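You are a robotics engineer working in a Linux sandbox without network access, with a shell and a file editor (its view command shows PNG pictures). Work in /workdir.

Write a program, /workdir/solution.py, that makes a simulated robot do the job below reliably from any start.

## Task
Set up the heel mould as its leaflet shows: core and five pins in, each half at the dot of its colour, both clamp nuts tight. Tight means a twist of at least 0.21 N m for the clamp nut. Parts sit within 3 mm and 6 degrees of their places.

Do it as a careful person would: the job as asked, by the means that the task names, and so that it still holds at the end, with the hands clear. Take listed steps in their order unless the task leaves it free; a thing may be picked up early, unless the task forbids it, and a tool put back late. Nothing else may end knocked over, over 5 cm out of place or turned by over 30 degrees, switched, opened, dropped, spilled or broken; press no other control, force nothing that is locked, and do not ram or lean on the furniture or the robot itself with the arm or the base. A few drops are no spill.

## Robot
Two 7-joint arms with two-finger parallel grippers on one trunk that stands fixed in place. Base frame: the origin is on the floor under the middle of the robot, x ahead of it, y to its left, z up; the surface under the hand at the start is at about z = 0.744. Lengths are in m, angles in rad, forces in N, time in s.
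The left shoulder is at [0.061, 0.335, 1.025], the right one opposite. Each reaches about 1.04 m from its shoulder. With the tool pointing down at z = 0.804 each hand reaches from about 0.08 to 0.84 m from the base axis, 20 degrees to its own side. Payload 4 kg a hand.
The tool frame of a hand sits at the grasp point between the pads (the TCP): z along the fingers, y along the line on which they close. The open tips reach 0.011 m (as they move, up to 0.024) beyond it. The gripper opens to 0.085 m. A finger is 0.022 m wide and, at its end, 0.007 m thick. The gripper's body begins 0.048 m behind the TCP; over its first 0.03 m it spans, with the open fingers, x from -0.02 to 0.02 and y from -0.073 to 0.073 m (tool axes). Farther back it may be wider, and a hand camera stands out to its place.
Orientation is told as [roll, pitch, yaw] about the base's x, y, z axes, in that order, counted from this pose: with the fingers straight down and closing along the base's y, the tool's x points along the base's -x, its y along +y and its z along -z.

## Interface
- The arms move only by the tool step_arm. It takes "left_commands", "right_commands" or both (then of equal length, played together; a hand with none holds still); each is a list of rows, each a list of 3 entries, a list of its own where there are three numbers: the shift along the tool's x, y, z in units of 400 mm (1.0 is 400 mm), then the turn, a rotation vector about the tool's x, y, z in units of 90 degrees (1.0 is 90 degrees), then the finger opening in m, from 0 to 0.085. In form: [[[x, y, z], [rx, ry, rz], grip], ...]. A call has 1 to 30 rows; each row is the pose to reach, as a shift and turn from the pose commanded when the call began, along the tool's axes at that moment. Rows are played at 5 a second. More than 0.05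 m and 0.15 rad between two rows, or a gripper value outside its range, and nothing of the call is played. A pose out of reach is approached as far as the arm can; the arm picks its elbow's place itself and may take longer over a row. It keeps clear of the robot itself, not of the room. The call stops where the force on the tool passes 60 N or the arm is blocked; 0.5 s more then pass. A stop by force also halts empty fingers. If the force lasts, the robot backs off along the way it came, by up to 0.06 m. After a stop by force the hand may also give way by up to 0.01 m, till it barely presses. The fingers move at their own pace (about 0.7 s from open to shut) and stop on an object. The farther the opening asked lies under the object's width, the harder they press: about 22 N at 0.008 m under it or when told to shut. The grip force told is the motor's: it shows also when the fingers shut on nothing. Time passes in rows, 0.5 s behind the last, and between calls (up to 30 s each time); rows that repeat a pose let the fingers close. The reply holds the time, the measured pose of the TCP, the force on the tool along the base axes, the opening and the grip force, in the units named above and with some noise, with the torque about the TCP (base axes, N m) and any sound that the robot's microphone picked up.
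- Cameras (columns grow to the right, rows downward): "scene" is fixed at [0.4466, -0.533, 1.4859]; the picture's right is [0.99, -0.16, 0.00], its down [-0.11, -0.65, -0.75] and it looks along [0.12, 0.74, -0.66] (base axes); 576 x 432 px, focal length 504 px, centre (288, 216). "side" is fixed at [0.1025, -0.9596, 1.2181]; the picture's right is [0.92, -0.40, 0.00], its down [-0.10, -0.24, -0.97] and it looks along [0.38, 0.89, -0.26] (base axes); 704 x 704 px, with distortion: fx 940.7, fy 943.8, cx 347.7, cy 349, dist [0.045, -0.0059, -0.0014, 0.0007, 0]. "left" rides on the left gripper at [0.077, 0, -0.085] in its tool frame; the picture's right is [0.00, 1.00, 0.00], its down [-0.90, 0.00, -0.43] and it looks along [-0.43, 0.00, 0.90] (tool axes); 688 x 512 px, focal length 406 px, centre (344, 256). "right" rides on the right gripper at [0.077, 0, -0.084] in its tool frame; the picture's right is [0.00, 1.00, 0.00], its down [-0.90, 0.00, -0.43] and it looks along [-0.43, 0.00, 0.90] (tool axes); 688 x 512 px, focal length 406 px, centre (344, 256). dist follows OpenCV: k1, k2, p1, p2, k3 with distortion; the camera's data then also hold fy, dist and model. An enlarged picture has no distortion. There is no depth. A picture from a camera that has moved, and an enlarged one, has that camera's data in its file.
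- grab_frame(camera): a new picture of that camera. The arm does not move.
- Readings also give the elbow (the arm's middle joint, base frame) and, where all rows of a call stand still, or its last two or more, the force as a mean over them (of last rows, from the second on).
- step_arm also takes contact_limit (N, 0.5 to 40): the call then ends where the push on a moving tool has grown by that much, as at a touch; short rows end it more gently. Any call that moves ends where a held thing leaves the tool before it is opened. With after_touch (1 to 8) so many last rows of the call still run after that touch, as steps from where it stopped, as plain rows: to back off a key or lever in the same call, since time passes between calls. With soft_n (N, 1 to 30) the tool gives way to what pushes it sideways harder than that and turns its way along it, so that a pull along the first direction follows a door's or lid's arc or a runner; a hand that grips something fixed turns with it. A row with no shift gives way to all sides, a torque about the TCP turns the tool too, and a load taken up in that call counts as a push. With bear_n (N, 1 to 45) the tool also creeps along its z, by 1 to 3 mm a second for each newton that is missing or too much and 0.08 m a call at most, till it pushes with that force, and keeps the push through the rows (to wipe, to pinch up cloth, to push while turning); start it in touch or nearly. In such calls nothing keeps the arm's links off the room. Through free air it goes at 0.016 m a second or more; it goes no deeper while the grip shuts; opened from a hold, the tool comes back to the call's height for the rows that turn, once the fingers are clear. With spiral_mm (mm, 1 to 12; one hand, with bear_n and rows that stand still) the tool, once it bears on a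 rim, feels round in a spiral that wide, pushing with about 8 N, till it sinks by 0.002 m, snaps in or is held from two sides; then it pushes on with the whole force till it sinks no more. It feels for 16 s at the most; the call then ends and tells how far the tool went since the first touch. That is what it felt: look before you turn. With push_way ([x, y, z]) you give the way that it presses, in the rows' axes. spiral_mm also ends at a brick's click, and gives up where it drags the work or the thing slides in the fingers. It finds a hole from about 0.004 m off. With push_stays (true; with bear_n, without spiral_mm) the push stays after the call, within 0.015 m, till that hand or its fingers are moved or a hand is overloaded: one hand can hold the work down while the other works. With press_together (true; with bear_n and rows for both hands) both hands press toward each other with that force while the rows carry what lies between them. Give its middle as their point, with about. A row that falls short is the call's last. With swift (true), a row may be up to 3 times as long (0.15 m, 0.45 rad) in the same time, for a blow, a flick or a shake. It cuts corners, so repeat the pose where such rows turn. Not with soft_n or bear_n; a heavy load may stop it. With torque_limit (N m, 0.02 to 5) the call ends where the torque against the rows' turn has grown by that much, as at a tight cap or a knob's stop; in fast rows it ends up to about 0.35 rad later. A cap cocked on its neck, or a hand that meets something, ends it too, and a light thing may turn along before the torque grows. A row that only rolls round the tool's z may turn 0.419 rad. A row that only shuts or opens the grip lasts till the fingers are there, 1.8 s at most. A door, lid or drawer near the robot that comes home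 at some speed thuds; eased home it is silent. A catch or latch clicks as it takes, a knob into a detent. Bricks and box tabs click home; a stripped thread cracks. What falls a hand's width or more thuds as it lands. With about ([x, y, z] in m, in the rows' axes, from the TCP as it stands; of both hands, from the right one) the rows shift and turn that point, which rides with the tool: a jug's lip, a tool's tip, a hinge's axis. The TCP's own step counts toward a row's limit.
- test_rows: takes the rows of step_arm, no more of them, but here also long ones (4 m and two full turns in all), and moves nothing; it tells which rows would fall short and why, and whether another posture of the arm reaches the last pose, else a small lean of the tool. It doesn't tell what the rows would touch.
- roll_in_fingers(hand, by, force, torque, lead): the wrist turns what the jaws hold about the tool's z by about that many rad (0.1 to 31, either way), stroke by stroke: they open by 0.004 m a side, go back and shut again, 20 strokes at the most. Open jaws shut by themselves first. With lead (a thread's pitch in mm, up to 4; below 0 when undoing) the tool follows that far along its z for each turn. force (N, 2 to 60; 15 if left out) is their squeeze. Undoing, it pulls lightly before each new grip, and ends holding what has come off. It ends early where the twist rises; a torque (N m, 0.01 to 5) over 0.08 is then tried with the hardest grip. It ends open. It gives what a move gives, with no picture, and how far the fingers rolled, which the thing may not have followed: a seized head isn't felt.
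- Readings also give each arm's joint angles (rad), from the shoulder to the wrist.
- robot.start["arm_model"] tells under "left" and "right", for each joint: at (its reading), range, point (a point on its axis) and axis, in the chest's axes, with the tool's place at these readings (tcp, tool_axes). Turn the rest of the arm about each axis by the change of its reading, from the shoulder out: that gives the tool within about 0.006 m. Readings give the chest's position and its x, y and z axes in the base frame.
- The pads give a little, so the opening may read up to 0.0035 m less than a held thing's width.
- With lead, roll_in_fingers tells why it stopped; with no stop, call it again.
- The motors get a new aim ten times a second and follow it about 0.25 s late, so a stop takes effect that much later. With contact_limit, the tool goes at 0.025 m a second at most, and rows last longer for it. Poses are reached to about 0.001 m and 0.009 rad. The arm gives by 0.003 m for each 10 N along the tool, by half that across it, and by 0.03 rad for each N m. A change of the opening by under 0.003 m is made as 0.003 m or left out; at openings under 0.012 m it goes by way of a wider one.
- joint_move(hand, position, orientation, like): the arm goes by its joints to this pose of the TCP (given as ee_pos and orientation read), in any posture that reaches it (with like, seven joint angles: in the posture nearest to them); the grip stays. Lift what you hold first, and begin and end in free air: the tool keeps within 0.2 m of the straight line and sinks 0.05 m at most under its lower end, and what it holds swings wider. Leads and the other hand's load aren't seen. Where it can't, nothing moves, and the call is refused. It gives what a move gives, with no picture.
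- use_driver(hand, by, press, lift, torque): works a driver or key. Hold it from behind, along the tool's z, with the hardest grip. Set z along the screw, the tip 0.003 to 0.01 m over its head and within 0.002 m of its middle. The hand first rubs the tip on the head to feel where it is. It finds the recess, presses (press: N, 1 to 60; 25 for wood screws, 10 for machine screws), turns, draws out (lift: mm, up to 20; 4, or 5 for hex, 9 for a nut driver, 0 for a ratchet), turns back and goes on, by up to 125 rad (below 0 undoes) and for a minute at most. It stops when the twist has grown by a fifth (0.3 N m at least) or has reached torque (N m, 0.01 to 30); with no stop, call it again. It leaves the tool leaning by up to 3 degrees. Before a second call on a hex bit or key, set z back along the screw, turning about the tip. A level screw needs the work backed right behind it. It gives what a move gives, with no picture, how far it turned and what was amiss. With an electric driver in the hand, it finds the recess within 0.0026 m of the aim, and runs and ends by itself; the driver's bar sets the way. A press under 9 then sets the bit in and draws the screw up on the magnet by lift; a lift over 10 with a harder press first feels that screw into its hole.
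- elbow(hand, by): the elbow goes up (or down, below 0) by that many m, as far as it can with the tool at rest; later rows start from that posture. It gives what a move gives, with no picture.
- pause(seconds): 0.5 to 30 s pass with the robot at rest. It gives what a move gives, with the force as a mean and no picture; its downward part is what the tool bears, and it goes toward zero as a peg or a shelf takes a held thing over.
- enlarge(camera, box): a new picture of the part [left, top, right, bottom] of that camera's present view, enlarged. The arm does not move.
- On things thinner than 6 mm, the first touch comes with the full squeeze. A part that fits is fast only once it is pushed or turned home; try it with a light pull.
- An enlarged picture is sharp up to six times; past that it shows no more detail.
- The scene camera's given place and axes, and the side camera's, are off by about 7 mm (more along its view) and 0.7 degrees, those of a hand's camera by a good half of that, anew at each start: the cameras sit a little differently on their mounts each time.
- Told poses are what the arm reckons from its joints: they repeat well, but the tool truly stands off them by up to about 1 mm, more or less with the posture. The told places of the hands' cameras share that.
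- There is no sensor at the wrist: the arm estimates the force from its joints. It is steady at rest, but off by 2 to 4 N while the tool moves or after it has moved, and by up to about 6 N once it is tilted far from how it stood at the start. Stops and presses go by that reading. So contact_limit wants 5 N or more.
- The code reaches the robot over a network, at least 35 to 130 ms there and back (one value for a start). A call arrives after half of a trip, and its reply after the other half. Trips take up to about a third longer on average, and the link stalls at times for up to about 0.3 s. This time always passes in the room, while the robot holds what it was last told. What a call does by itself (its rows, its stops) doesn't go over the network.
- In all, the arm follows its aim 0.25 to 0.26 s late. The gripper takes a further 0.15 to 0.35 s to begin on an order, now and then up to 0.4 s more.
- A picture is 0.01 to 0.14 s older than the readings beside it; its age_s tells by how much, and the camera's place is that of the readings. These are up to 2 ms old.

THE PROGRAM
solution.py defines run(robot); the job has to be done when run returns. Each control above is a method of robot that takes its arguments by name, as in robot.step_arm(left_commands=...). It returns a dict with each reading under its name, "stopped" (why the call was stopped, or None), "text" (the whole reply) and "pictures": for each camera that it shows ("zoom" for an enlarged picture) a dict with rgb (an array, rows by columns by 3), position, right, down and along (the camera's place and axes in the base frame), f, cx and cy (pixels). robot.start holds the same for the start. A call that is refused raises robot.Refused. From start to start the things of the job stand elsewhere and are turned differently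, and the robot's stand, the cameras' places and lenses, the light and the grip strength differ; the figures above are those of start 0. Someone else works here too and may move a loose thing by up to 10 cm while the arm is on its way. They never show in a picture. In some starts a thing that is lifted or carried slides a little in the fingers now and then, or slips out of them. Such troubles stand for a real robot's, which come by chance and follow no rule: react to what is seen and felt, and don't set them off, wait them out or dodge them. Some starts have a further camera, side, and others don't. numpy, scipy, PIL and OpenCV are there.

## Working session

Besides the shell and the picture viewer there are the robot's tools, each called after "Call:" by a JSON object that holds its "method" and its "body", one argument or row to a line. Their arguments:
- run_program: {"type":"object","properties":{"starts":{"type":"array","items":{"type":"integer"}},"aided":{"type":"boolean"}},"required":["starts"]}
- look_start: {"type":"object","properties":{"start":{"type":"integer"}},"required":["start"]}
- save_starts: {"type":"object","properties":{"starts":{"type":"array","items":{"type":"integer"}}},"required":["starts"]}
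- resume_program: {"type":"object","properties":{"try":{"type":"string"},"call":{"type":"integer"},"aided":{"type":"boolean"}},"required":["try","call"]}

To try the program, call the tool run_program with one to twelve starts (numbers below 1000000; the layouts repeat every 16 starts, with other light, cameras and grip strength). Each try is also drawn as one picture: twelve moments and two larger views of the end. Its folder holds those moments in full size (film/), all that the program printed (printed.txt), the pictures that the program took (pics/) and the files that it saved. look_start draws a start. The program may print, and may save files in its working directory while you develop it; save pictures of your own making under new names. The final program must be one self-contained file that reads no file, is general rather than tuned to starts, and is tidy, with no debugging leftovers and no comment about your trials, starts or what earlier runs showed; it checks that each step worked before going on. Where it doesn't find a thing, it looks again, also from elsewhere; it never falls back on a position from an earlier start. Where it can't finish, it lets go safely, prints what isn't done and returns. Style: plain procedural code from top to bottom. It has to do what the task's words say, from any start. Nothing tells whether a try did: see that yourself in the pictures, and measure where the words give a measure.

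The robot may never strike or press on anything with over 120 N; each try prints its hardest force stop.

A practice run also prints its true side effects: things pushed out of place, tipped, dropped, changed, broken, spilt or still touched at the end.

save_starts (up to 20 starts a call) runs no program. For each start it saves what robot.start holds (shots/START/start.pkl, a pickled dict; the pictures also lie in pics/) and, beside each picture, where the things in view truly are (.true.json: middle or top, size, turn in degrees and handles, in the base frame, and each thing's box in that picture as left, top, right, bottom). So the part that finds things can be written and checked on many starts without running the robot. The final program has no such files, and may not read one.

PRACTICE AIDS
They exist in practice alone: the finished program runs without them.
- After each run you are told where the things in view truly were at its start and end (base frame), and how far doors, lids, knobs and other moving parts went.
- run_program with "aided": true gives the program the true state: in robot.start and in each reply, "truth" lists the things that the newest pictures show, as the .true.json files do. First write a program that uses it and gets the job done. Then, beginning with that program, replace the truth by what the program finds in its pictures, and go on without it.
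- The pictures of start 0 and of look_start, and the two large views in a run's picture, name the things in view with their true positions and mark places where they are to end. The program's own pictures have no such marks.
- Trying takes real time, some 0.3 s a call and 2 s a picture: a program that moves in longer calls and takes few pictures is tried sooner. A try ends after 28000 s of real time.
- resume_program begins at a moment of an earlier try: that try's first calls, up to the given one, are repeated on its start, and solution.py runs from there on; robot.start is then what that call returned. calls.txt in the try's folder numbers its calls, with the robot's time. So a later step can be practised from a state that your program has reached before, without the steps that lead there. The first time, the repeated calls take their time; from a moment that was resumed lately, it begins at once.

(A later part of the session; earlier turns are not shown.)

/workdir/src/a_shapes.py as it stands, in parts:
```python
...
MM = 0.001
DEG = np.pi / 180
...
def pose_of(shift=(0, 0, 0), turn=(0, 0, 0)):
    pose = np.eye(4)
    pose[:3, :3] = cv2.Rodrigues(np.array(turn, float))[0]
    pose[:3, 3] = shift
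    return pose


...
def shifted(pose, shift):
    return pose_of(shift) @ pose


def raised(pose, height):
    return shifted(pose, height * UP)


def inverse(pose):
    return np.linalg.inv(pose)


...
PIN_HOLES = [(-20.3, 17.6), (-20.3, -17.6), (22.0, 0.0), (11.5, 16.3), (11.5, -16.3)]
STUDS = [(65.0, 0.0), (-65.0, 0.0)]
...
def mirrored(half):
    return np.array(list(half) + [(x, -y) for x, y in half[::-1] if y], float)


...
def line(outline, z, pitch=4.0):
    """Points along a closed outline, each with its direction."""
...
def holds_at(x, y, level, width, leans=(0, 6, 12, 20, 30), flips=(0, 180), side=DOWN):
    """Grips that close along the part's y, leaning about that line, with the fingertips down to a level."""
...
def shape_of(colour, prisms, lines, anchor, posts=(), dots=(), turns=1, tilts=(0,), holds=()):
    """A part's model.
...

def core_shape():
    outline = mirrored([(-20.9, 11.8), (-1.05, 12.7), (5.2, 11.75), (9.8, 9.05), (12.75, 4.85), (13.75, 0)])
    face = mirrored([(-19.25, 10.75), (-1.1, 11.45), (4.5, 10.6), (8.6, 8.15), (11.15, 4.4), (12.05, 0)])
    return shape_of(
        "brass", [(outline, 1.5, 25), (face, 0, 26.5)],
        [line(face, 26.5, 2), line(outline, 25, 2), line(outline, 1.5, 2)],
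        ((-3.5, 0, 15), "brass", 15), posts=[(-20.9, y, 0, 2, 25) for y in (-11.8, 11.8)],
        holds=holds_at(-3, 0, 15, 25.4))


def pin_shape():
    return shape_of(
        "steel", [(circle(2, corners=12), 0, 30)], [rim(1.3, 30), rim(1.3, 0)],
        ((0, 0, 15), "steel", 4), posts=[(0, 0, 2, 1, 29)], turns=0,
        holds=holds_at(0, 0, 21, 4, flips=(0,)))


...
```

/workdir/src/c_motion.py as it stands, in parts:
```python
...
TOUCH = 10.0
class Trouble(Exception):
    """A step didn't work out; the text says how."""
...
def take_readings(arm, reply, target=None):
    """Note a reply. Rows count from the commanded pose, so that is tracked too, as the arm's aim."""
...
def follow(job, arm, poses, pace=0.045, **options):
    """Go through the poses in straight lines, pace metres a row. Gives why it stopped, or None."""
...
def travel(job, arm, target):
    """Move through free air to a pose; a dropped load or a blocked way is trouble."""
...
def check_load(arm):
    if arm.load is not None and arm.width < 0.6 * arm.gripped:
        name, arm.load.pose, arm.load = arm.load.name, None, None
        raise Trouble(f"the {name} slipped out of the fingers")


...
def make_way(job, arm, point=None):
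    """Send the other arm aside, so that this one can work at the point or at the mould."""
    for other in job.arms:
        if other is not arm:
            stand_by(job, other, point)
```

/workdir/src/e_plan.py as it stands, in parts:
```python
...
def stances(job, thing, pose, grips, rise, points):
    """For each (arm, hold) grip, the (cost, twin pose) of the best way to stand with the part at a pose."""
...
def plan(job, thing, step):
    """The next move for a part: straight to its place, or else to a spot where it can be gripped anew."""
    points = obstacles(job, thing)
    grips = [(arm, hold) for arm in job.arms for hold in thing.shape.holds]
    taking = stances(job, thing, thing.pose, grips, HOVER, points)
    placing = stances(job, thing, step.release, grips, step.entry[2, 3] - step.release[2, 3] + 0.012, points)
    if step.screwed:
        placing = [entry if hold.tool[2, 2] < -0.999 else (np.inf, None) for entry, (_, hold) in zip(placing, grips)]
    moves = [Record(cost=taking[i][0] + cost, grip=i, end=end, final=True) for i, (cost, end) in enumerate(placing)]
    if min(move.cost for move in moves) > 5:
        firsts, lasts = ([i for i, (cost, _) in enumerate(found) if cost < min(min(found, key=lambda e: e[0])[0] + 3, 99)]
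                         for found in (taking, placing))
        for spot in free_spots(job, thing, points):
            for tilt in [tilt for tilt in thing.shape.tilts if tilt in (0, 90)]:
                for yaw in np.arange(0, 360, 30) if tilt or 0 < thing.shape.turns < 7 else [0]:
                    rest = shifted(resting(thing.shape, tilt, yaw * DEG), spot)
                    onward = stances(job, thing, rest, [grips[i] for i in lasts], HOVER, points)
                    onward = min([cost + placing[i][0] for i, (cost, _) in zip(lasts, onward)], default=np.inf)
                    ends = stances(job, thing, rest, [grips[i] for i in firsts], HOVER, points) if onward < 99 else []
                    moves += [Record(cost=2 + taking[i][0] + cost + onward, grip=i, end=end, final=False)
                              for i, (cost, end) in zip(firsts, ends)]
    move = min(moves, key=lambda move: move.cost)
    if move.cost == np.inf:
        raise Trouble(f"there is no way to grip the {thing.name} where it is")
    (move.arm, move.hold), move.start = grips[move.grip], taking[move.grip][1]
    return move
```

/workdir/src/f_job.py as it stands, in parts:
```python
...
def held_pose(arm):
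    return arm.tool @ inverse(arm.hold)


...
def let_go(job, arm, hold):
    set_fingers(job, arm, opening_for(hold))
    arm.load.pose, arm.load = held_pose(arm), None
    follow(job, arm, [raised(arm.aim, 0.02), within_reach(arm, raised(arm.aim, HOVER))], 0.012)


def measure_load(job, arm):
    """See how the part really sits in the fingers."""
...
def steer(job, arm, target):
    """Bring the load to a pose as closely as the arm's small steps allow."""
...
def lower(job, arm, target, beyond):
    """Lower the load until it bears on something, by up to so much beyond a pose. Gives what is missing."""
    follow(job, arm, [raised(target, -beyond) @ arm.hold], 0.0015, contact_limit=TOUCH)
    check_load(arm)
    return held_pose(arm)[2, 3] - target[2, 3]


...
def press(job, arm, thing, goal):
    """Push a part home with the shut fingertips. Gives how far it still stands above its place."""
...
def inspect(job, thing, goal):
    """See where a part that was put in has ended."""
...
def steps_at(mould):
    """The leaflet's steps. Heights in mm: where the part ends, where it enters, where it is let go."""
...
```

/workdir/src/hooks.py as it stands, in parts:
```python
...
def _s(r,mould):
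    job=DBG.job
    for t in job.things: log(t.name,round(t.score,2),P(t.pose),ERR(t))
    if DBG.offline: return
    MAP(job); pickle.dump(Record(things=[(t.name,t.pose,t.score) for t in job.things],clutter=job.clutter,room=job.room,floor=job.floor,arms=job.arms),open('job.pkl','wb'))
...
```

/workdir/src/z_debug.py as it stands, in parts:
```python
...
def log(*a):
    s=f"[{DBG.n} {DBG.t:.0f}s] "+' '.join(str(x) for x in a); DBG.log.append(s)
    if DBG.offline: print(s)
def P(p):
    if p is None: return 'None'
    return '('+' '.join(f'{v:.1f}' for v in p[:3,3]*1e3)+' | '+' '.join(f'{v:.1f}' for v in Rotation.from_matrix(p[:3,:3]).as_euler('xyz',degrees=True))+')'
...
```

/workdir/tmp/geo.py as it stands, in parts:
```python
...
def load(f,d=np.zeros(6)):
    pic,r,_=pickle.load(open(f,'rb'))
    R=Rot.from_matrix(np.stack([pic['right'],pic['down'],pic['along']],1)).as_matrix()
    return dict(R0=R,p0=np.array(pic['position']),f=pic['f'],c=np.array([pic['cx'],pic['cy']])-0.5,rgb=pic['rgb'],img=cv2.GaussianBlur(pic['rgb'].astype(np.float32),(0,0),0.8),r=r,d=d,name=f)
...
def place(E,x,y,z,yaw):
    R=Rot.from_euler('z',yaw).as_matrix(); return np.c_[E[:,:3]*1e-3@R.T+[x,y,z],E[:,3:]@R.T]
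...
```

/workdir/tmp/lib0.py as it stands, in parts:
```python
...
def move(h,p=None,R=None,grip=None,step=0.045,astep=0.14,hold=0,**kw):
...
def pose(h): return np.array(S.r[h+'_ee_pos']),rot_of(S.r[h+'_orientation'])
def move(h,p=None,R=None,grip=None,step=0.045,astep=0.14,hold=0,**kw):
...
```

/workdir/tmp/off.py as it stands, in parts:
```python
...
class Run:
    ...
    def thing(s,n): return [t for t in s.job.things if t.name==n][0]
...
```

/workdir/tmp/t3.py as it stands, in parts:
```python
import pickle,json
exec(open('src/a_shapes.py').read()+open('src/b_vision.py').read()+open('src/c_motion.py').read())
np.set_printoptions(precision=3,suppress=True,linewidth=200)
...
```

```bash
cd /workdir && cat src/f_job.py src/hooks.py src/z_debug.py build.py
```

```text
# ---------------------------------------------------------------- handling the parts

def held_pose(arm):
    return arm.tool @ inverse(arm.hold)


def look_again(job, arm, thing):
    """Measure a thing's place anew from close by; it may have been moved meanwhile."""
    view, others = look(job, arm, middle_of(thing), thing.shape.radius + 0.02), bodies(job, thing)
    pose = fit([view], thing.shape, thing.pose, others, level_spread(thing.shape), 3 * MM)
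    thing.score = rating(view, thing.shape, pose, others)[0]
    if thing.score < LIKELY:
        thing.pose = None
        raise Trouble(f"the {thing.name} isn't where it was")
    thing.pose = pose


def pick(job, thing, move):
    arm, hold, thing.pose = move.arm, move.hold, move.start
    make_way(job, arm, thing.pose[:3, 3])
    set_fingers(job, arm, opening_for(hold))
    travel(job, arm, raised(thing.pose @ hold.tool, HOVER))
    look_again(job, arm, thing)
    tool = thing.pose @ hold.tool
    follow(job, arm, [raised(tool, HOVER - 0.015), tool], 0.004, contact_limit=TOUCH)
    if arm.tool[2, 3] > tool[2, 3] + 2.5 * MM:
        raise Trouble(f"something is in the fingers' way at the {thing.name}")
    set_fingers(job, arm, 0.0)
    if not -min(4 * MM, hold.width / 2) < arm.width - hold.width < 3 * MM:
        set_fingers(job, arm, opening_for(hold))
        raise Trouble(f"the fingers didn't get the {thing.name}")
    arm.load, arm.hold, arm.gripped = thing, inverse(thing.pose) @ arm.tool, arm.width
    thing.slot = None
    follow(job, arm, [raised(arm.aim, 0.03)], 0.008)
    check_load(arm)


def let_go(job, arm, hold):
    set_fingers(job, arm, opening_for(hold))
    arm.load.pose, arm.load = held_pose(arm), None
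    follow(job, arm, [raised(arm.aim, 0.02), within_reach(arm, raised(arm.aim, HOVER))], 0.012)


def measure_load(job, arm):
    """See how the part really sits in the fingers."""
    thing = arm.load
    thing.pose = held_pose(arm)
    views, hands = views_of_mould(job, middle_of(thing), thing.shape.radius)
    others = bodies(job, thing) + hands
    pads = arm.tool @ pose_of((0, 0, tip_reach(arm.width) - 5 * MM))
    thing.pose = fit(views, thing.shape, thing.pose, others, [2 * MM, MM, 2 * MM, 0.01, 0.05, 0.02], 2.5 * MM, pads)
    thing.score = joint_rating(views, thing.shape, thing.pose, others)
    arm.hold = inverse(thing.pose) @ arm.tool


def steer(job, arm, target):
    """Bring the load to a pose as closely as the arm's small steps allow."""
    for _ in range(4):
        follow(job, arm, [target @ arm.hold], 0.003, contact_limit=TOUCH)
        check_load(arm)
        if length((held_pose(arm) - target)[:2, 3]) < 0.6 * MM:
            return


def lower(job, arm, target, beyond):
    """Lower the load until it bears on something, by up to so much beyond a pose. Gives what is missing."""
    follow(job, arm, [raised(target, -beyond) @ arm.hold], 0.0015, contact_limit=TOUCH)
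    check_load(arm)
    return held_pose(arm)[2, 3] - target[2, 3]


def set_down(job, move):
    make_way(job, move.arm, move.end[:3, 3])
    travel(job, move.arm, raised(move.end, 0.02) @ move.arm.hold)
    lower(job, move.arm, move.end, MM)
    let_go(job, move.arm, move.hold)


def screw_down(job, arm):
    for _ in range(8):
        reply = take_readings(arm, job.robot.roll_in_fingers(hand=arm.hand, by=31, force=15, torque=0.3, lead=1.25))
        if "twist" in reply["text"]:
            break


def put_in(job, move, step):
    arm = move.arm
    entry = raised(move.end, step.entry[2, 3] - step.release[2, 3])
    make_way(job, arm)
    travel(job, arm, raised(entry, 0.012) @ arm.hold)
    for _ in range(3):
        measure_load(job, arm)
        steer(job, arm, raised(entry, 2.5 * MM))
        if lower(job, arm, move.end, step.beyond) < 1.5 * MM:
            break
        follow(job, arm, [raised(entry, 0.008) @ arm.hold], 0.005)
    else:
        raise Trouble(f"the {arm.load.name} won't go in")
    if step.screwed:
        screw_down(job, arm)
    let_go(job, arm, move.hold)


def press(job, arm, thing, goal):
    """Push a part home with the shut fingertips. Gives how far it still stands above its place."""
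    top = apply(goal, thing.shape.middle + (thing.shape.corners[:, 2].max() - thing.shape.middle[2]) * UP)
    set_fingers(job, arm, 0.0)
    tips = apply(arm.aim, np.array([-min(7 * MM, abs(arm.aim[2, 0]) * 0.05) * np.sign(arm.aim[2, 0]), 2 * MM, tip_reach(0)]))
    tool = shifted(arm.aim, top - tips)
    follow(job, arm, [raised(tool, 0.014)], 0.015)
    follow(job, arm, [raised(tool, -0.005)], 0.002, contact_limit=TOUCH)
    height = arm.tool[2, 3] - tool[2, 3]
    follow(job, arm, [within_reach(arm, raised(tool, HOVER))], 0.02)
    return height


def inspect(job, thing, goal):
    """See where a part that was put in has ended."""
    thing.pose = goal
    views, hands = views_of_mould(job, middle_of(thing), thing.shape.radius)
    others = bodies(job, thing) + hands
    thing.pose = fit(views, thing.shape, goal, others, [MM, MM, 2 * MM, 0.02, 0.02, 0.02], 2.5 * MM)
    thing.score = joint_rating(views, thing.shape, thing.pose, others)


def do_step(job, step):
    thing = next(thing for thing in job.things if thing.name == step.name and not thing.seated)
    for _ in range(3):
        move = plan(job, thing, step)
        pick(job, thing, move)
        if move.final:
            break
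        set_down(job, move)
        thing.score = 0
        set_fingers(job, move.arm, FULL_OPENING)
        travel(job, move.arm, raised(move.arm.aim, 0.1))
        notice(job, move.arm, [thing])
    put_in(job, move, step)
    goal = raised(move.end, step.goal[2, 3] - step.release[2, 3])
    if step.name == "pin":
        press(job, move.arm, thing, goal)
    inspect(job, thing, goal)
    thing.pose, thing.seated = goal, True


# ---------------------------------------------------------------- the job

def thing_of(name, slot=None):
    return Record(name=name, shape=SHAPES[name], pose=None, score=0.0, slot=slot, seated=False)


def steps_at(mould):
    """The leaflet's steps. Heights in mm: where the part ends, where it enters, where it is let go."""
    rows = [("core", (0, 0), -12, 0, -12), *[("pin", hole, -12, 0, -4.5) for hole in PIN_HOLES],
            ("chase frame", (0, 0), 0, 54, 0), ("red half", (0, -0.5), 0, 14, 0), ("blue half", (0, 0.9), 0, 26, 0),
            ("top plate", (0, 0), 26, 54, 26), ("sprue bush", (0, 0), 26.5, 40, 26.5),
            *[("clamp nut", stud, 40, 54, 52) for stud in STUDS]]
    return [Record(name=name, screwed=name == "clamp nut", beyond=0 if name == "pin" else 3 * MM,
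                   **{key: mould @ pose_of(MM * np.r_[place, height])
                      for key, height in zip(("goal", "entry", "release"), heights)})
            for name, place, *heights in rows]


def run(robot):
    base, rack = thing_of("base plate"), thing_of("pin rack")
    loose = [rack] + [thing_of(n) for n in ("chase frame","red half","blue half","top plate","bush stand","clamp nut","clamp nut","sprue bush","core")]
    job = Record(robot=robot, arms=[arm_of(robot.start, hand) for hand in HANDS], base=base, rack=rack, things=[base]+loose+[thing_of("pin",h) for h in RACK_HOLES], floor=BENCH_HEIGHT, clutter=np.zeros((0,3)))
    find_base(job)
    poses=[]
    for arm in job.arms:
        make_way(job, arm, base.pose[:3,3]-(0,0.12*arm.side,0))
        poses.append(calibrate(job, arm))
    base.pose=between(*poses,0.5); job.floor=base.pose[2,3]-PLATE_HEIGHT
    job.clutter,job.room=clutter_in(job,survey(job,loose))
    fill_rack(job)
    for step in steps_at(base.pose):
        for attempt in range(3):
            try:
                do_step(job, step); break
            except Trouble as e:
                log('TROUBLE',e)
                thing = next(thing for thing in job.things if thing.name == step.name and not thing.seated)
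                for arm in job.arms:
                    if arm.load: return
                    if arm.tool[2,3]<job.floor+0.2:
                        travel(job,arm,within_reach(arm,raised(arm.tool,job.floor+0.2-arm.tool[2,3]))); set_fingers(job,arm,0.085); thing.score=0
                        notice(job,arm,[thing] if step.name!='pin' else [])
                log('TRUE',[(t['centre'],t['tilt']) for t in DBG.truth.get(TN.get(step.name,step.name),[])])
                if thing.pose is None: thing.seated=True; break
def SN(shape): return [n for n,s in SHAPES.items() if s is shape][0]
def M(p): return P(inverse(DBG.job.base.pose)@p)
def _s(r,mould):
    job=DBG.job
    for t in job.things: log(t.name,round(t.score,2),P(t.pose),ERR(t))
    if DBG.offline: return
    MAP(job); pickle.dump(Record(things=[(t.name,t.pose,t.score) for t in job.things],clutter=job.clutter,room=job.room,floor=job.floor,arms=job.arms),open('job.pkl','wb'))
wrap('steps_at',_s)
wrap('calibrate',lambda r,job,arm:log('cal',arm.hand,P(r),P(arm.correction)))
wrap('plan',lambda m,job,t,s:log('PLAN',t.name,m.arm.hand,'final' if m.final else 'RELAY',round(m.cost,1),P(m.start@m.hold.tool@DOWN),P(m.end@m.hold.tool@DOWN)))
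def _b(job,arm,t): DBG.was=t.pose
wrap('look_again',lambda r,job,arm,t:log(' again',t.name,round(t.score,2),P(inverse(DBG.was)@t.pose),ERR(t)),_b)
wrap('pick',lambda r,job,t,m:log(' picked',m.arm.gripped,m.arm.width,DBG.last[m.arm.hand+'_finger_force']))
def _h(job,arm): DBG.hold=arm.hold
def _ml(r,job,arm):
    pads=pose_of((0,0,tip_reach(arm.width)-.005)); log(' load',arm.load.name,round(arm.load.score,2),P(inverse(pads)@inverse(arm.hold)@DBG.hold@pads),ERR(arm.load))
wrap('measure_load',_ml,_h)
wrap('steer',lambda r,job,arm,t:log(' steered',P(inverse(t)@held_pose(arm))))
wrap('lower',lambda r,job,arm,t,*a:log(' lowered',P(inverse(t)@held_pose(arm)),DBG.last[arm.hand+'_force']))
wrap('press',lambda r,*a:log(' pressed',round(r*1e3,1)))
wrap('inspect',lambda r,job,t,g:log(' inspect',t.name,round(t.score,2),t.pose is not None and P(inverse(g)@t.pose),ERR(t,g)))


# ======== practice-only wrapper
import pickle, time, traceback, sys
DBG=Record(log=[],calls=[],truth={},t=0,job=None,n=0,offline=False,views={})
TN={'core':'pocket core','pin':'core pin','red half':'red dot mould half','blue half':'blue dot mould half'}
def log(*a):
    s=f"[{DBG.n} {DBG.t:.0f}s] "+' '.join(str(x) for x in a); DBG.log.append(s)
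    if DBG.offline: print(s)
def P(p):
    if p is None: return 'None'
    return '('+' '.join(f'{v:.1f}' for v in p[:3,3]*1e3)+' | '+' '.join(f'{v:.1f}' for v in Rotation.from_matrix(p[:3,:3]).as_euler('xyz',degrees=True))+')'
def ERR(t,pose=None):
    pose=t.pose if pose is None else pose
    T=DBG.truth.get(TN.get(t.name,t.name))
    if not T or pose is None: return ''
    m=apply(pose,t.shape.middle); b=min(T,key=lambda x:length(m-x['centre']))
    return f"err {np.round((m-b['centre'])*1e3,1)} tilt {b['tilt']} yaw {b['yaw']}"
def MAP(job,name='map.png'):
    im=np.zeros((900,1400,3),np.uint8)
    def put(pts,col=None):
        for x,y,z in pts[np.argsort(pts[:,2])]:
            cv2.circle(im,(int(700-y*1000),int(1100-x*1000)),2,col or (int(min(255,60+(z-job.floor)*700)),)*2+(255,),-1)
    put(job.room,(0,70,0)); put(obstacles(job)); cv2.imwrite(name,im)
class Spy:
    def __init__(s,robot): s.r=robot; s.start=robot.start; s.Refused=robot.Refused; s.note('start',{},robot.start)
    def note(s,name,kw,r):
        DBG.t=r.get('t',DBG.t); DBG.last=r
        tr=r.get('truth')
        if tr and r.get('pictures'):
            tr=tr['things'] if isinstance(tr,dict) else tr
            for n in {t['name'] for t in tr}:
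                new=[t for t in tr if t['name']==n]
                DBG.truth[n]=new+[t for t in DBG.truth.get(n,[]) if n in('core pin','clamp nut') and all(length(np.subtract(t['centre'],u['centre']))>0.015 for u in new)]
        if not DBG.offline: DBG.calls.append((name,kw,{**r,'pictures':{c:{k:v for k,v in p.items() if k!='rgb'} for c,p in (r.get('pictures') or {}).items()}}))
        extra=[l for l in r['text'].split('\n') if not l.startswith(('t:','left_','right_','chest','left joints','right joints'))]
        if extra and name not in('start','grab_frame','enlarge'): log('  <',name,' / '.join(extra)[:400],'|',r['stopped'] and r['stopped'][:60])
    def __getattr__(s,name):
        def f(**kw):
            DBG.n+=1
            try: r=getattr(s.r,name)(**kw)
            except s.Refused as e:
                log('REFUSED',name,e); DBG.calls.append((name,kw,str(e))); raise
            s.note(name,kw,r); return r
        return f
def wrap(name,after=None,before=None):
    g=globals()
    if name not in g: return
    f=g[name]
    def w(*a,**k):
        if before: before(*a,**k)
        r=f(*a,**k)
        if after: after(r,*a,**k)
        return r
    g[name]=w
def _v(r,job,*a,**k):
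    r.n=DBG.n; DBG.job=job
    DBG.views[DBG.n]=([{k:v for k,v in vars(t).items() if k!='shape'} for t in job.things],[{**vars(a),'load':a.load and [t is a.load for t in job.things].index(True)} for a in job.arms],dict(DBG.truth))
wrap('look',_v)
exec(HOOKS)
_run=run
def run(robot):
    t0=time.process_time()
    try: _run(Spy(robot))
    except Exception: log('CRASH',' < '.join(f.name+':'+str(f.lineno) for f in traceback.extract_tb(sys.exc_info()[2])[::-1]),repr(sys.exc_info()[1])); print('CRASH',repr(sys.exc_info()[1]))
    log('cpu',round(time.process_time()-t0))
    if not DBG.offline:
        open('log.txt','w').write('\n'.join(DBG.log)+'\n'); pickle.dump(DBG.calls,open('calls.pkl','wb')); pickle.dump(DBG.views,open('states.pkl','wb'))
import sys,glob
s=''.join(open(f).read() for f in sorted(glob.glob('/workdir/src/[a-g]_*.py')))
if 'final' not in sys.argv:
    s+='\nHOOKS='+repr(open('/workdir/src/hooks.py').read())+open('/workdir/src/z_debug.py').read()
open('/workdir/solution.py','w').write(s); compile(s,'solution.py','exec'); print(len(s.split('\n')),'lines')
```

```bash
cd /workdir && cat tmp/off.py tmp/t6.py tmp/lg.sh tmp/calls.py tmp/mont.py; ls runs; ls runs/010_*; ls shots | head -50
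```

```text
import glob,pickle,sys,os,time
exec(''.join(open(f).read() for f in sorted(glob.glob('/workdir/src/[a-g]_*.py'))))
np.set_printoptions(precision=3,suppress=True,linewidth=200)
def P(p): return 'None' if p is None else '('+' '.join(f'{v:.1f}' for v in p[:3,3]*1e3)+' | '+' '.join(f'{v:.1f}' for v in Rotation.from_matrix(p[:3,:3]).as_euler('xyz',degrees=True))+')'
class Run:
    def __init__(s,run,start):
        s.d=f'/workdir/runs/{run:03d}_start{start}'; s.C=pickle.load(open(s.d+'/calls.pkl','rb'))
        j=s.job=pickle.load(open(s.d+'/job.pkl','rb'))
        T=[]
        for n,p,sc in j.things:
            t=thing_of(n); t.pose=p; t.score=sc; T.append(t)
        j.things=T; j.base=T[0]
        s.frames=[i for i,c in enumerate(s.C) if c[0]=='grab_frame']; s.zooms=[i for i,c in enumerate(s.C) if c[0]=='enlarge']
    def rgb(s,n): return cv2.imread(s.files()[sorted(s.frames+s.zooms).index(n)])[...,::-1]
    def view(s,n):
        name,kw,r=s.C[n]; h=kw['camera']; pic=dict(list(r['pictures'].values())[0]); pic['rgb']=s.rgb(n)
        w=[c[2][h+'_grip_width'] for c in s.C[:n] if isinstance(c[2],dict) and h+'_grip_width' in c[2]][-1]
        return view_of(pic,s.job.arms[HANDS.index(h)],w)
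    def files(s): return sorted([f for f in glob.glob(s.d+'/pics/*.png') if '/000_' not in f],key=lambda f:int(os.path.basename(f).split('_')[0]))
    def at(s,n):
        """job as it was at picture call n, with a robot that replays the pictures from n on"""
        T,A,s.truth=pickle.load(open(s.d+'/states.pkl','rb'))[n]; j=s.job
        j.things=[Record(**{**vars(thing_of(t['name'])),**t}) for t in T]; j.base=j.things[0]; j.rack=s.thing('pin rack')
        j.arms=[Record(**{**a,'load':a['load'] and j.things[a['load']]}) for a in A]
        seq=iter([k for k in sorted(s.frames+s.zooms) if k>=n])
        def nxt(**kw):
            k=next(seq); return {'pictures':{c:{**list(s.C[k][2]['pictures'].values())[0],'rgb':s.rgb(k)} for c in('zoom','left','right')}}
        j.robot=Record(grab_frame=nxt,enlarge=nxt); return j
    def thing(s,n): return [t for t in s.job.things if t.name==n][0]
COL=dict(bench=(0,60,0),brass=(0,220,255),grey=(160,160,160),wood=(40,90,150),red=(0,0,255),blue=(255,80,0))
def maskim(v):
    im=np.zeros(v.image.shape,np.uint8)
    for c,k in COL.items(): im[mask_of(v,c)]=k
    return im
def draw(v,bods=(),col=(255,0,255),im=None):
    im=v.image[...,::-1].astype(np.uint8).copy() if im is None else im
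    for sh,p in bods:
        for x,y in visible_edges(v,sh,p,[b for b in bods if b[1] is not p])[1]: cv2.circle(im,(int(x*8),int(y*8)),8,col,-1,cv2.LINE_AA,3)
    return im
def mont(ims,cols,s=1,name='/workdir/tmp/a.png'):
    ims=[cv2.resize(i,(int(688*s),int(512*s)),interpolation=cv2.INTER_AREA) for i in ims]
    while len(ims)%cols: ims.append(ims[0]*0)
    cv2.imwrite(name,np.vstack([np.hstack(ims[i:i+cols]) for i in range(0,len(ims),cols)]))
exec(open('tmp/off.py').read())
for d in sys.argv[1:]:
    r=Run(int(d.split('/')[-1][:3]),int(d.split('start')[1])); job=r.job; job.rack=r.thing('pin rack')
    if not any(t.name=='pin' for t in job.things): job.things+=[thing_of('pin',h) for h in RACK_HOLES]; fill_rack(job)
    out=[]
    for st in steps_at(job.base.pose):
        t=next(t for t in job.things if t.name==st.name and not t.seated); t0=time.time(); o=st.name[:4]
        try:
            for k in range(3):
                if t.pose is None: break
                m=plan(job,t,st); o+=f" {m.arm.hand[0]}{np.degrees(np.arccos(min(1,abs(m.hold.tool[2,2])))):.0f}:{m.cost:.1f}"; t.pose=m.end
                if m.final: break
        except Trouble: o+=' FAIL'
        t.pose,t.seated=st.goal,True; out.append(o+(f' ({time.time()-t0:.0f}s)' if time.time()-t0>1.5 else ''))
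    print(d[-8:],' | '.join(out),flush=True)
#!/bin/bash
# lg.sh run start [pattern-from]
sed -n "/${3:-PLAN}/,\$p" /workdir/runs/$(printf %03d $1)_start$2/log.txt | sed -e 's/the force on the tool changed by as much as was asked.*/TOUCH/' -e 's/ yaw .*//' -e 's/-0\.0\b/0/g' -e 's/\b0\.0\b/0/g' -e 's/  */ /g' | cut -c1-${4:-330}
import pickle,sys,glob,numpy as np
d=glob.glob(f'/workdir/runs/{int(sys.argv[1]):03d}_*')[0]
C=pickle.load(open(d+'/calls.pkl','rb')); a=int(sys.argv[2]) if len(sys.argv)>2 else 0; b=int(sys.argv[3]) if len(sys.argv)>3 else len(C)
for i,(n,kw,r) in enumerate(C):
    if not a<=i<=b or n in('start','grab_frame','enlarge'): continue
    if isinstance(r,str): print(i,n,r); continue
    h=kw.get('hand') or ('left' if 'left_commands' in kw else 'right')
    print(i,n[:4],h[0],len(kw.get(h+'_commands',[])),{k[:6]:v for k,v in kw.items() if 'commands' not in k and k!='hand'} or '',r['t'],r[h+'_ee_pos'],*((np.round(r[h+'_joint angles'],2),np.round(r[h+'_elbow'],2)) if '-j' in sys.argv else (r[h+'_orientation'],'F',r[h+'_force'],'M',r[h+'_moment'],'w',r[h+'_grip_width'],r[h+'_finger_force'])),'STOP' if r['stopped'] else '')
import sys
from PIL import Image, ImageDraw
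out=sys.argv[1]; cols=int(sys.argv[2]); fs=sys.argv[3:]
rot=0; scale=1
while fs and fs[0].startswith('-'):
    if fs[0]=='-r': rot=180
    elif fs[0].startswith('-s'): scale=float(fs[0][2:])
    fs=fs[1:]
ims=[Image.open(f).convert('RGB').rotate(rot) for f in fs]
ims=[i.resize((int(i.width*scale),int(i.height*scale)),Image.LANCZOS) for i in ims]
w=max(i.width for i in ims);h=max(i.height for i in ims)
W=Image.new('RGB',(w*cols,h*((len(ims)+cols-1)//cols)))
for k,i in enumerate(ims):
    ImageDraw.Draw(i).text((3,3),'/'.join(fs[k].split('/')[-2:]),fill=(255,255,0))
    W.paste(i,(w*(k%cols),h*(k//cols)))
W.save(out)
002_start0
003_start0
004_start0
005_start0
007_start2
008_start0
008_start10
008_start11
008_start2
008_start7
008_start9
009_start9
010_start4
calls.pkl
calls.txt
film
film.png
job.pkl
log.txt
map.png
pics
printed.txt
solution.py
0
1
10
11
12
13
14
15
16
17
18
19
2
20
21
22
23
24
25
26
27
28
29
3
30
31
4
5
6
7
8
9
```

View /workdir/start0/pics/000_scene.png

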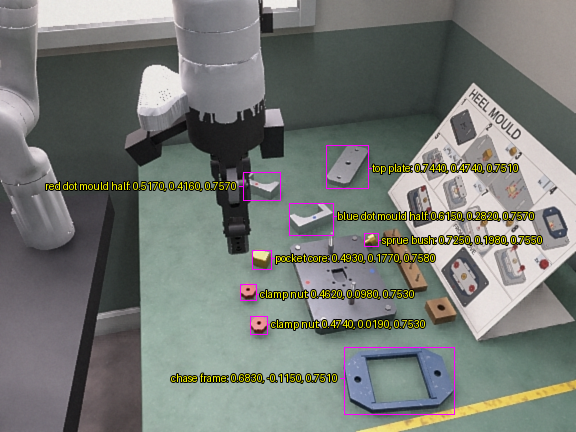

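```bash
cd /workdir && tmp/lg.sh 10 4 | head -70
```

```text
[70 142s] PLAN core right final 0.5 (402.2 109.2 777.1 | 0 0 156.9) (561.3 -10.4 787.2 | 0 0 89.2)
[74 154s] again core 0.75 (-0.6 0.2 0 | 0 0 -0.1) err [ 1.2 -0.1 0.8] tilt 0
[77 161s] picked 0.0257 0.0257 20.7
[83 167s] load core 0.78 (-0.4 -0.9 0.6 | 0.6 0.2 -0.2) err [-0.1 -0.7 -0.3] tilt 0
[84 169s] steered (-0.1 0.1 -1.0 | -0.3 0 0.2)
[85 172s] < step_arm stopped in row 12 (right hand): TOUCH
[85 172s] lowered (3.0 -0.2 3.1 | -0.2 -0.2 0) [-1.0, -0.4, -0.3]
[90 174s] load core 0.34 (-0.6 -0.7 0.7 | 0.4 -6.8 -0.6) err [ 1. -0.6 -1.5] tilt 17
[92 176s] steered (-0.5 0.1 -0.5 | -0.2 -0.1 -0.1)
[93 179s] lowered (2.3 0.6 1.3 | -0.1 -0.2 -0.2) [-2.2, -4.5, 6.4]
[99 183s] inspect core 0.31 (1.1 -0.2 1.4 | -0.9 0.8 0.1) err [ 0.3 1.2 -4.2] tilt 20
[99 183s] PLAN pin right final 0.6 (707.4 -66.6 788.4 | 0 0 66.7) (579.2 6.6 800.9 | 0 0 74.2)
[102 187s] again pin 0.94 (0.4 0.3 0 | 0 0 0) err [ 0.3 -0.1 0.5] tilt 0
[105 194s] picked 0.004 0.004 17.5
[110 197s] load pin 0.8 (0.7 -0.6 0.4 | -0.2 0.8 0) err [-0.2 -0.7 0.4] tilt 0
[114 201s] steered (-0.6 0.5 -0.2 | 0.1 -0.3 0.1)
[115 203s] lowered (1.0 -1.5 5.7 | 0 -0.3 0.2) [-0.1, -0.5, 7.9]
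[120 204s] load pin 0.92 (-0.8 -0.5 -1.4 | -0.3 0.2 0) err [ 0.6 -0.9 0.5] tilt 1
[124 208s] steered (0.4 0.6 0.4 | 0 0.2 0)
[125 210s] < step_arm stopped in row 5 (right hand): TOUCH
[125 210s] lowered (1.3 -0.7 7.0 | -0.3 0 0.2) [1.4, 0.2, 0.6]
[130 211s] load pin 0.77 (-0.5 0.2 -0.5 | -0.4 -1.3 0) err [1.2 0.8 2. ] tilt 1
[131 213s] steered (-0.3 0.3 0.6 | 0 0.1 0.1)
[132 215s] < step_arm stopped in row 5 (right hand): TOUCH
[132 215s] lowered (-1.2 -0.6 7.7 | 0 0.1 0.1) [0, -0.6, 0.8]
[133 215s] TROUBLE the pin won't go in
[133 215s] cpu 26
```

```bash
cd /workdir && tmp/lg.sh 9 9 | head -30; python3 - <<'E'
import json
d=json.load(open('/workdir/shots/0/pics/000_scene.true.json')) if False else None
import glob
f=glob.glob('/workdir/shots/0/**/*.true.json',recursive=True)[0]
print(f); d=json.load(open(f))
print(json.dumps(d)[:2500])
E
```

```text
[59 126s] PLAN core left final 0.5 (559.2 198.3 788.4 | 0 0 -131.2) (646.8 59.9 798.4 | 0 0 -86.6)
[62 131s] again core 0.85 (-0.2 -0.6 0 | 0 0 0.1) err [0.3 0.3 0.1] tilt 0
[65 138s] picked 0.0256 0.0256 35.7
[70 141s] load core 0.85 (-1.5 -0.4 0.5 | 0.2 0.4 -0.2) err [-0.2 -1.3 0.1] tilt 0
[73 144s] steered (0.2 -0.4 0.2 | 0.2 0 0)
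[74 147s] lowered (0 -0.1 -0.6 | 0.2 0.1 0.1) [-1.0, 0.4, 4.0]
[80 151s] inspect core 0.85 (-0.4 0.3 -0.7 | -0.2 0 0) err [-0.3 -1.5 0. ] tilt 0
[80 151s] PLAN pin left final 2.1 (775.5 53.7 801.2 | 0 12.0 164.2) (661.9 79.0 813.9 | 0 12.0 153.4)
[83 157s] again pin 0.94 (0.1 -2.0 0 | 0 0 0) err [ 0.4 0.2 -0.5] tilt 0
[86 164s] picked 0.004 0.004 32.0
[91 166s] load pin 0.74 (0.5 1.3 -0.7 | 0 1.6 0) err [ 0.3 -1.3 0.2] tilt 0
[92 168s] steered (0.2 0.3 0.2 | 0.2 0 -0.1)
[93 170s] lowered (-0.1 -0.1 -0.2 | 0.2 -0.1 0) [-0.5, -0.5, 0.1]
[99 179s] pressed 0
[103 179s] inspect pin 0.77 (-0.3 -0.1 -0.3 | -0.1 0.3 0) err [ 0.3 -0.8 -0.2] tilt 1
[103 179s] PLAN pin left final 1.6 (767.6 84.8 801.2 | 0 12.0 164.2) (628.7 74.6 813.9 | 0 12.0 -71.6)
[106 182s] again pin 0.97 (0.4 -1.9 0 | 0 0 0) err [ 0.3 0.2 -0.5] tilt 0
[109 189s] < step_arm stopped in row 4 (left hand): the held thing left the tool; the commanded pose is now the measured one | stopped in row 4 (left hand): the held thing left the tool; 
[109 189s] Traceback (most recent call last):
 File "solution.py", line 1305, in run
 try: _run(Spy(robot))
 ~~~~^^^^^^^^^^^^
 File "solution.py", line 1238, in run
 do_step(job, step)
 ~~~~~~~^^^^^^^^^^^
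 File "solution.py", line 1191, in do_step
 pick(job, thing, move)
 ~~~~^^^^^^^^^^^^^^^^^^
 File "solution.py", line 1291, in w
 r=f(*a,**k)
/workdir/shots/0/pics/000_side.true.json
{"time_s": 0.0, "things": [{"name": "pocket core", "centre": [0.493, 0.177, 0.758], "size": [0.035, 0.026, 0.026], "yaw": 151.0, "tilt": 0, "foot_top_z": [0.744, 0.771], "box": [263, 442, 289, 466]}, {"name": "core pin", "centre": [0.775, 0.202, 0.764], "size": [0.004, 0.004, 0.03], "yaw": -87.0, "tilt": 0, "foot_top_z": [0.749, 0.779], "box": [448, 407, 451, 420]}, {"name": "core pin", "centre": [0.776, 0.171, 0.764], "size": [0.004, 0.004, 0.03], "yaw": -87.0, "tilt": 0, "foot_top_z": [0.749, 0.779], "box": [459, 413, 463, 427]}, {"name": "core pin", "centre": [0.778, 0.139, 0.764], "size": [0.004, 0.004, 0.03], "yaw": -87.0, "tilt": 0, "foot_top_z": [0.749, 0.779], "box": [472, 420, 476, 434]}, {"name": "core pin", "centre": [0.78, 0.107, 0.764], "size": [0.004, 0.004, 0.03], "yaw": -87.0, "tilt": 0, "foot_top_z": [0.749, 0.779], "box": [485, 426, 489, 441]}, {"name": "core pin", "centre": [0.781, 0.075, 0.764], "size": [0.004, 0.004, 0.03], "yaw": -87.0, "tilt": 0, "foot_top_z": [0.749, 0.779], "box": [498, 434, 502, 448]}, {"name": "chase frame", "centre": [0.683, -0.115, 0.751], "size": [0.164, 0.104, 0.013], "yaw": -4.0, "tilt": 0, "foot_top_z": [0.744, 0.757], "box": [439, 492, 593, 553]}, {"name": "red dot mould half", "centre": [0.517, 0.416, 0.757], "size": [0.086, 0.04, 0.026], "yaw": -39.0, "tilt": 0, "foot_top_z": [0.744, 0.77], "box": [209, 387, 270, 415]}, {"name": "blue dot mould half", "centre": [0.615, 0.282, 0.757], "size": [0.086, 0.04, 0.026], "yaw": -158.0, "tilt": 0, "foot_top_z": [0.744, 0.77], "box": [299, 401, 358, 436]}, {"name": "top plate", "centre": [0.744, 0.474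, 0.751], "size": [0.164, 0.058, 0.014], "yaw": 57.0, "tilt": 0, "foot_top_z": [0.744, 0.758], "box": [332, 362, 378, 398]}, {"name": "sprue bush", "centre": [0.725, 0.198, 0.755], "size": [0.026, 0.026, 0.026], "yaw": 99.0, "tilt": 61, "foot_top_z": [0.735, 0.775], "box": [415, 416, 433, 433]}, {"name": "clamp nut", "centre": [0.462, 0.098, 0.753], "size": [0.03, 0.029, 0.018], "yaw": 144.0, "tilt": 0, "foot_top_z": [0.744, 0.762], "box": [261, 470, 285, 490]}, {"name": "clamp nut", "centre": [0.474, 0.019, 0.753], "size": [0.03, 0.029, 0.018], "yaw": 29.0, "tilt": 0, "foot_top_z": [0.744, 0.762], "box": [292, 491, 316, 514]}, {"name": "red block heel", "centre": [0.612, -0.324, 0.767], "size": [0.046, 0.047, 0.045], "yaw": -73.0, "tilt": 0, "foot_top_z": [0.744, 0.789], "box": [541, 577, 604, 651]}]}
```

```bash
cd /workdir && python3 - <<'E'
import re
p='src/a_shapes.py'; s=open(p).read()
a=s.index('def core_shape'); b=s.index('def pin_shape')
s=s[:a]+'''def core_shape():
    outline = mirrored([(-21.3, 11.85), (-1.0, 12.7), (5.4, 11.75), (10.1, 9.05), (13.15, 4.85), (14.15, 0)])
    face = mirrored([(-19.25, 10.75), (-1.3, 11.5), (4.35, 10.65), (8.5, 8.2), (11.2, 4.4), (12.1, 0)])
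    return shape_of(
        "brass", [(outline, 1.75, 24.25), (face, 0, 26)],
        [line(face, 26, 2), line(outline, 24.25, 2), line(outline, 1.75, 2)],
        ((-3.5, 0, 15), "brass", 15), posts=[(-21.3, y, 0, 2, 24) for y in (-11.85, 11.85)],
        holds=holds_at(-3, 0, 14, 25.4))


'''+s[b:]
open(p,'w').write(s)

p='src/e_plan.py'; s=open(p).read()
s=s.replace('''    placing = stances(job, thing, step.release, grips, step.entry[2, 3] - step.release[2, 3] + 0.012, points)
''','''    rise = step.path[0][2, 3] - step.path[-1][2, 3] + 0.01
    placing = stances(job, thing, step.host.pose @ step.path[-1], grips, rise, points)
''')
open(p,'w').write(s)

p='src/f_job.py'; s=open(p).read()
a=s.index('def lower'); b=s.index('def press')
s=s[:a]+'''def lower(job, arm, path):
    """Lead the load through the poses till it bears on something. Gives how far it stays above the last."""
    follow(job, arm, [pose @ arm.hold for pose in path], 0.0015, contact_limit=TOUCH)
    check_load(arm)
    return held_pose(arm)[2, 3] - path[-1][2, 3]


def set_down(job, move):
    make_way(job, move.arm, move.end[:3, 3])
    travel(job, move.arm, raised(move.end, 0.02) @ move.arm.hold)
    lower(job, move.arm, [raised(move.end, -MM)])
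    let_go(job, move.arm, move.hold)


def screw_down(job, arm):
    for _ in range(5):
        reply = take_readings(arm, job.robot.roll_in_fingers(hand=arm.hand, by=31, force=15, torque=0.3, lead=1.25))
        if "twist" in reply["text"]:
            break


def put_in(job, move, path):
    arm = move.arm
    make_way(job, arm)
    travel(job, arm, raised(path[0], 0.01) @ arm.hold)
    for _ in range(3):
        measure_load(job, arm)
        steer(job, arm, path[0])
        if lower(job, arm, path[1:]) < 2 * MM:
            return
        follow(job, arm, [raised(path[0], 0.006) @ arm.hold], 0.005)
    raise Trouble(f"the {arm.load.name} won't go in")


'''+s[b:]
a=s.index('    put_in(job, move, step)'); b=s.index('# ---------------------------------------------------------------- the job')
s=s[:a]+'''    twist = inverse(step.host.pose @ step.path[-1]) @ move.end
    goal, *path = [step.host.pose @ pose @ twist for pose in [step.goal, *step.path]]
    put_in(job, move, path)
    if step.screwed:
        screw_down(job, move.arm)
    let_go(job, move.arm, move.hold)
    if step.name == "pin":
        press(job, move.arm, thing, goal)
    inspect(job, thing, goal)
    thing.pose, thing.seated = shifted(goal, (thing.pose - goal)[:3, 3] * (1, 1, 0)), True


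'''+s[b:]
a=s.index('def steps_at'); b=s.index('def run')
s=s[:a]+'''def step_of(name, host, place, way):
    """place: (x, y, z) on the host. way: the part's way in, as rows of x and y from its place, z and pitch."""
    path = [pose_of(MM * np.array([place[0] + x, place[1] + y, z]), (0, pitch * DEG, 0)) for x, y, z, pitch in way]
    return Record(name=name, host=host, goal=pose_of(MM * np.array(place)), path=path, screwed=name == "clamp nut")


def straight(start, end):
    return [(0, 0, start, 0), (0, 0, end, 0)]


def leaflet(base, top):
    """The steps in their order. The core goes in round end first, the halves slide in from where there is room."""
    return [step_of("core", base, (0, 0, -12),
                    [(-1.5, 0, 5, 10), (-1.5, 0, -0.8, 10), (0.6, 0, -0.8, 10), (0.5, 0, -3.5, 0), (0, 0, -12, 0)]),
            *[step_of("pin", base, (*hole, -12), straight(2.5, -4.5)) for hole in PIN_HOLES],
            step_of("chase frame", base, (0, 0, 0), straight(56.5, 0)),
            step_of("red half", base, (0, 0, 0), [(0, 1.2, 21, 0), (0, 1.2, 8, 0), (0, -0.8, 3, 0), (0, -0.8, 0, 0)]),
            step_of("blue half", base, (0, 0, 0), [(0, 2, 28.5, 0), (0, 2, 22, 0), (0, 0.1, 17, 0), (0, 0.1, 0, 0)]),
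            step_of("top plate", base, (0, 0, 26), straight(56.5, 26)),
            step_of("sprue bush", top, (0, 0, 0.5), straight(16.5, 0.5)),
            *[step_of("clamp nut", base, (*stud, 40), straight(56.5, 52)) for stud in STUDS]]


'''+s[b:]
s=s.replace("steps_at(base.pose)","leaflet(base, loose[4])")
open(p,'w').write(s)
p='src/hooks.py'; s=open(p).read()
s=s.replace("def _s(r,mould)","def _s(r,*a)").replace("'steps_at'","'leaflet'").replace("log(' lowered',P(inverse(t)@","log(' lowered',P(inverse(t[-1])@")
open(p,'w').write(s)
p='tmp/t6.py'; s=open(p).read()
s=s.replace("steps_at(job.base.pose)","leaflet(job.base,r.thing('top plate'))").replace("st.goal,True","st.host.pose@st.goal,True")
open(p,'w').write(s)
E
python3 build.py
```

```text
1331 lines
```

Call:
{"method": "run_program", "body": {
  "starts": [4],
  "aided": true
}}

```text
start 4: the program ran to its end; ended at 528 s after 341 calls; force stops 0; side effects: none; picture: runs/011_start4/film.png
truly, at the start (base frame, m): pocket core middle [0.4, 0.11, 0.751], turned -23.0 degrees; core pin middle [0.692, 0.061, 0.758], turned -83.0 degrees; core pin middle [0.696, 0.029, 0.758], turned -83.0 degrees; core pin middle [0.7, -0.003, 0.758], turned -83.0 degrees; core pin middle [0.703, -0.034, 0.758], turned -83.0 degrees; core pin middle [0.707, -0.066, 0.758], turned -83.0 degrees; chase frame middle [0.588, -0.235, 0.745], turned 1.0 degrees; red dot mould half middle [0.494, 0.223, 0.751], turned -66.0 degrees; blue dot mould half middle [0.717, 0.18, 0.751], turned -116.0 degrees; top plate middle [0.568, 0.345, 0.745], turned -3.0 degrees; sprue bush middle [0.422, -0.015, 0.751], turned -46.0 degrees; clamp nut middle [0.37, -0.08, 0.747], turned -90.0 degrees; clamp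 nut middle [0.381, -0.211, 0.747], turned -91.0 degrees; red block heel middle [0.495, -0.432, 0.761], turned -79.0 degrees; gold trim plate middle [0.646, -0.364, 0.742], turned -76.0 degrees; bush stand middle [0.715, -0.125, 0.748], turned -91.0 degrees
truly, at the end (base frame, m): pocket core middle [0.561, -0.009, 0.761], turned -91.0 degrees; core pin middle [0.544, -0.025, 0.763], turned 149.0 degrees; core pin middle [0.577, -0.025, 0.763], turned 179.0 degrees; core pin middle [0.561, -0.035, 0.763], turned -75.0 degrees; core pin middle [0.544, 0.008, 0.763], turned -76.0 degrees; core pin middle [0.579, 0.007, 0.763], turned -75.0 degrees; chase frame middle [0.561, -0.013, 0.767], turned -91.0 degrees; red dot mould half middle [0.54, -0.014, 0.773], turned -91.0 degrees; blue dot mould half middle [0.581, -0.014, 0.773], turned -91.0 degrees; top plate middle [0.562, -0.014, 0.793], turned 89.0 degrees; sprue bush middle [0.562, -0.014, 0.8], turned -46.0 degrees; clamp nut middle [0.321, -0.05, 0.747], turned -88.0 degrees; clamp nut middle [0.381, -0.211, 0.747], turned -91.0 degrees; red block heel middle [0.495, -0.432, 0.761], turned -79.0 degrees; red block heel middle [0.58, -0.433, 0.761], turned -111.0 degrees; gold trim plate middle [0.646, -0.364, 0.742], turned -76.0 degrees
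```

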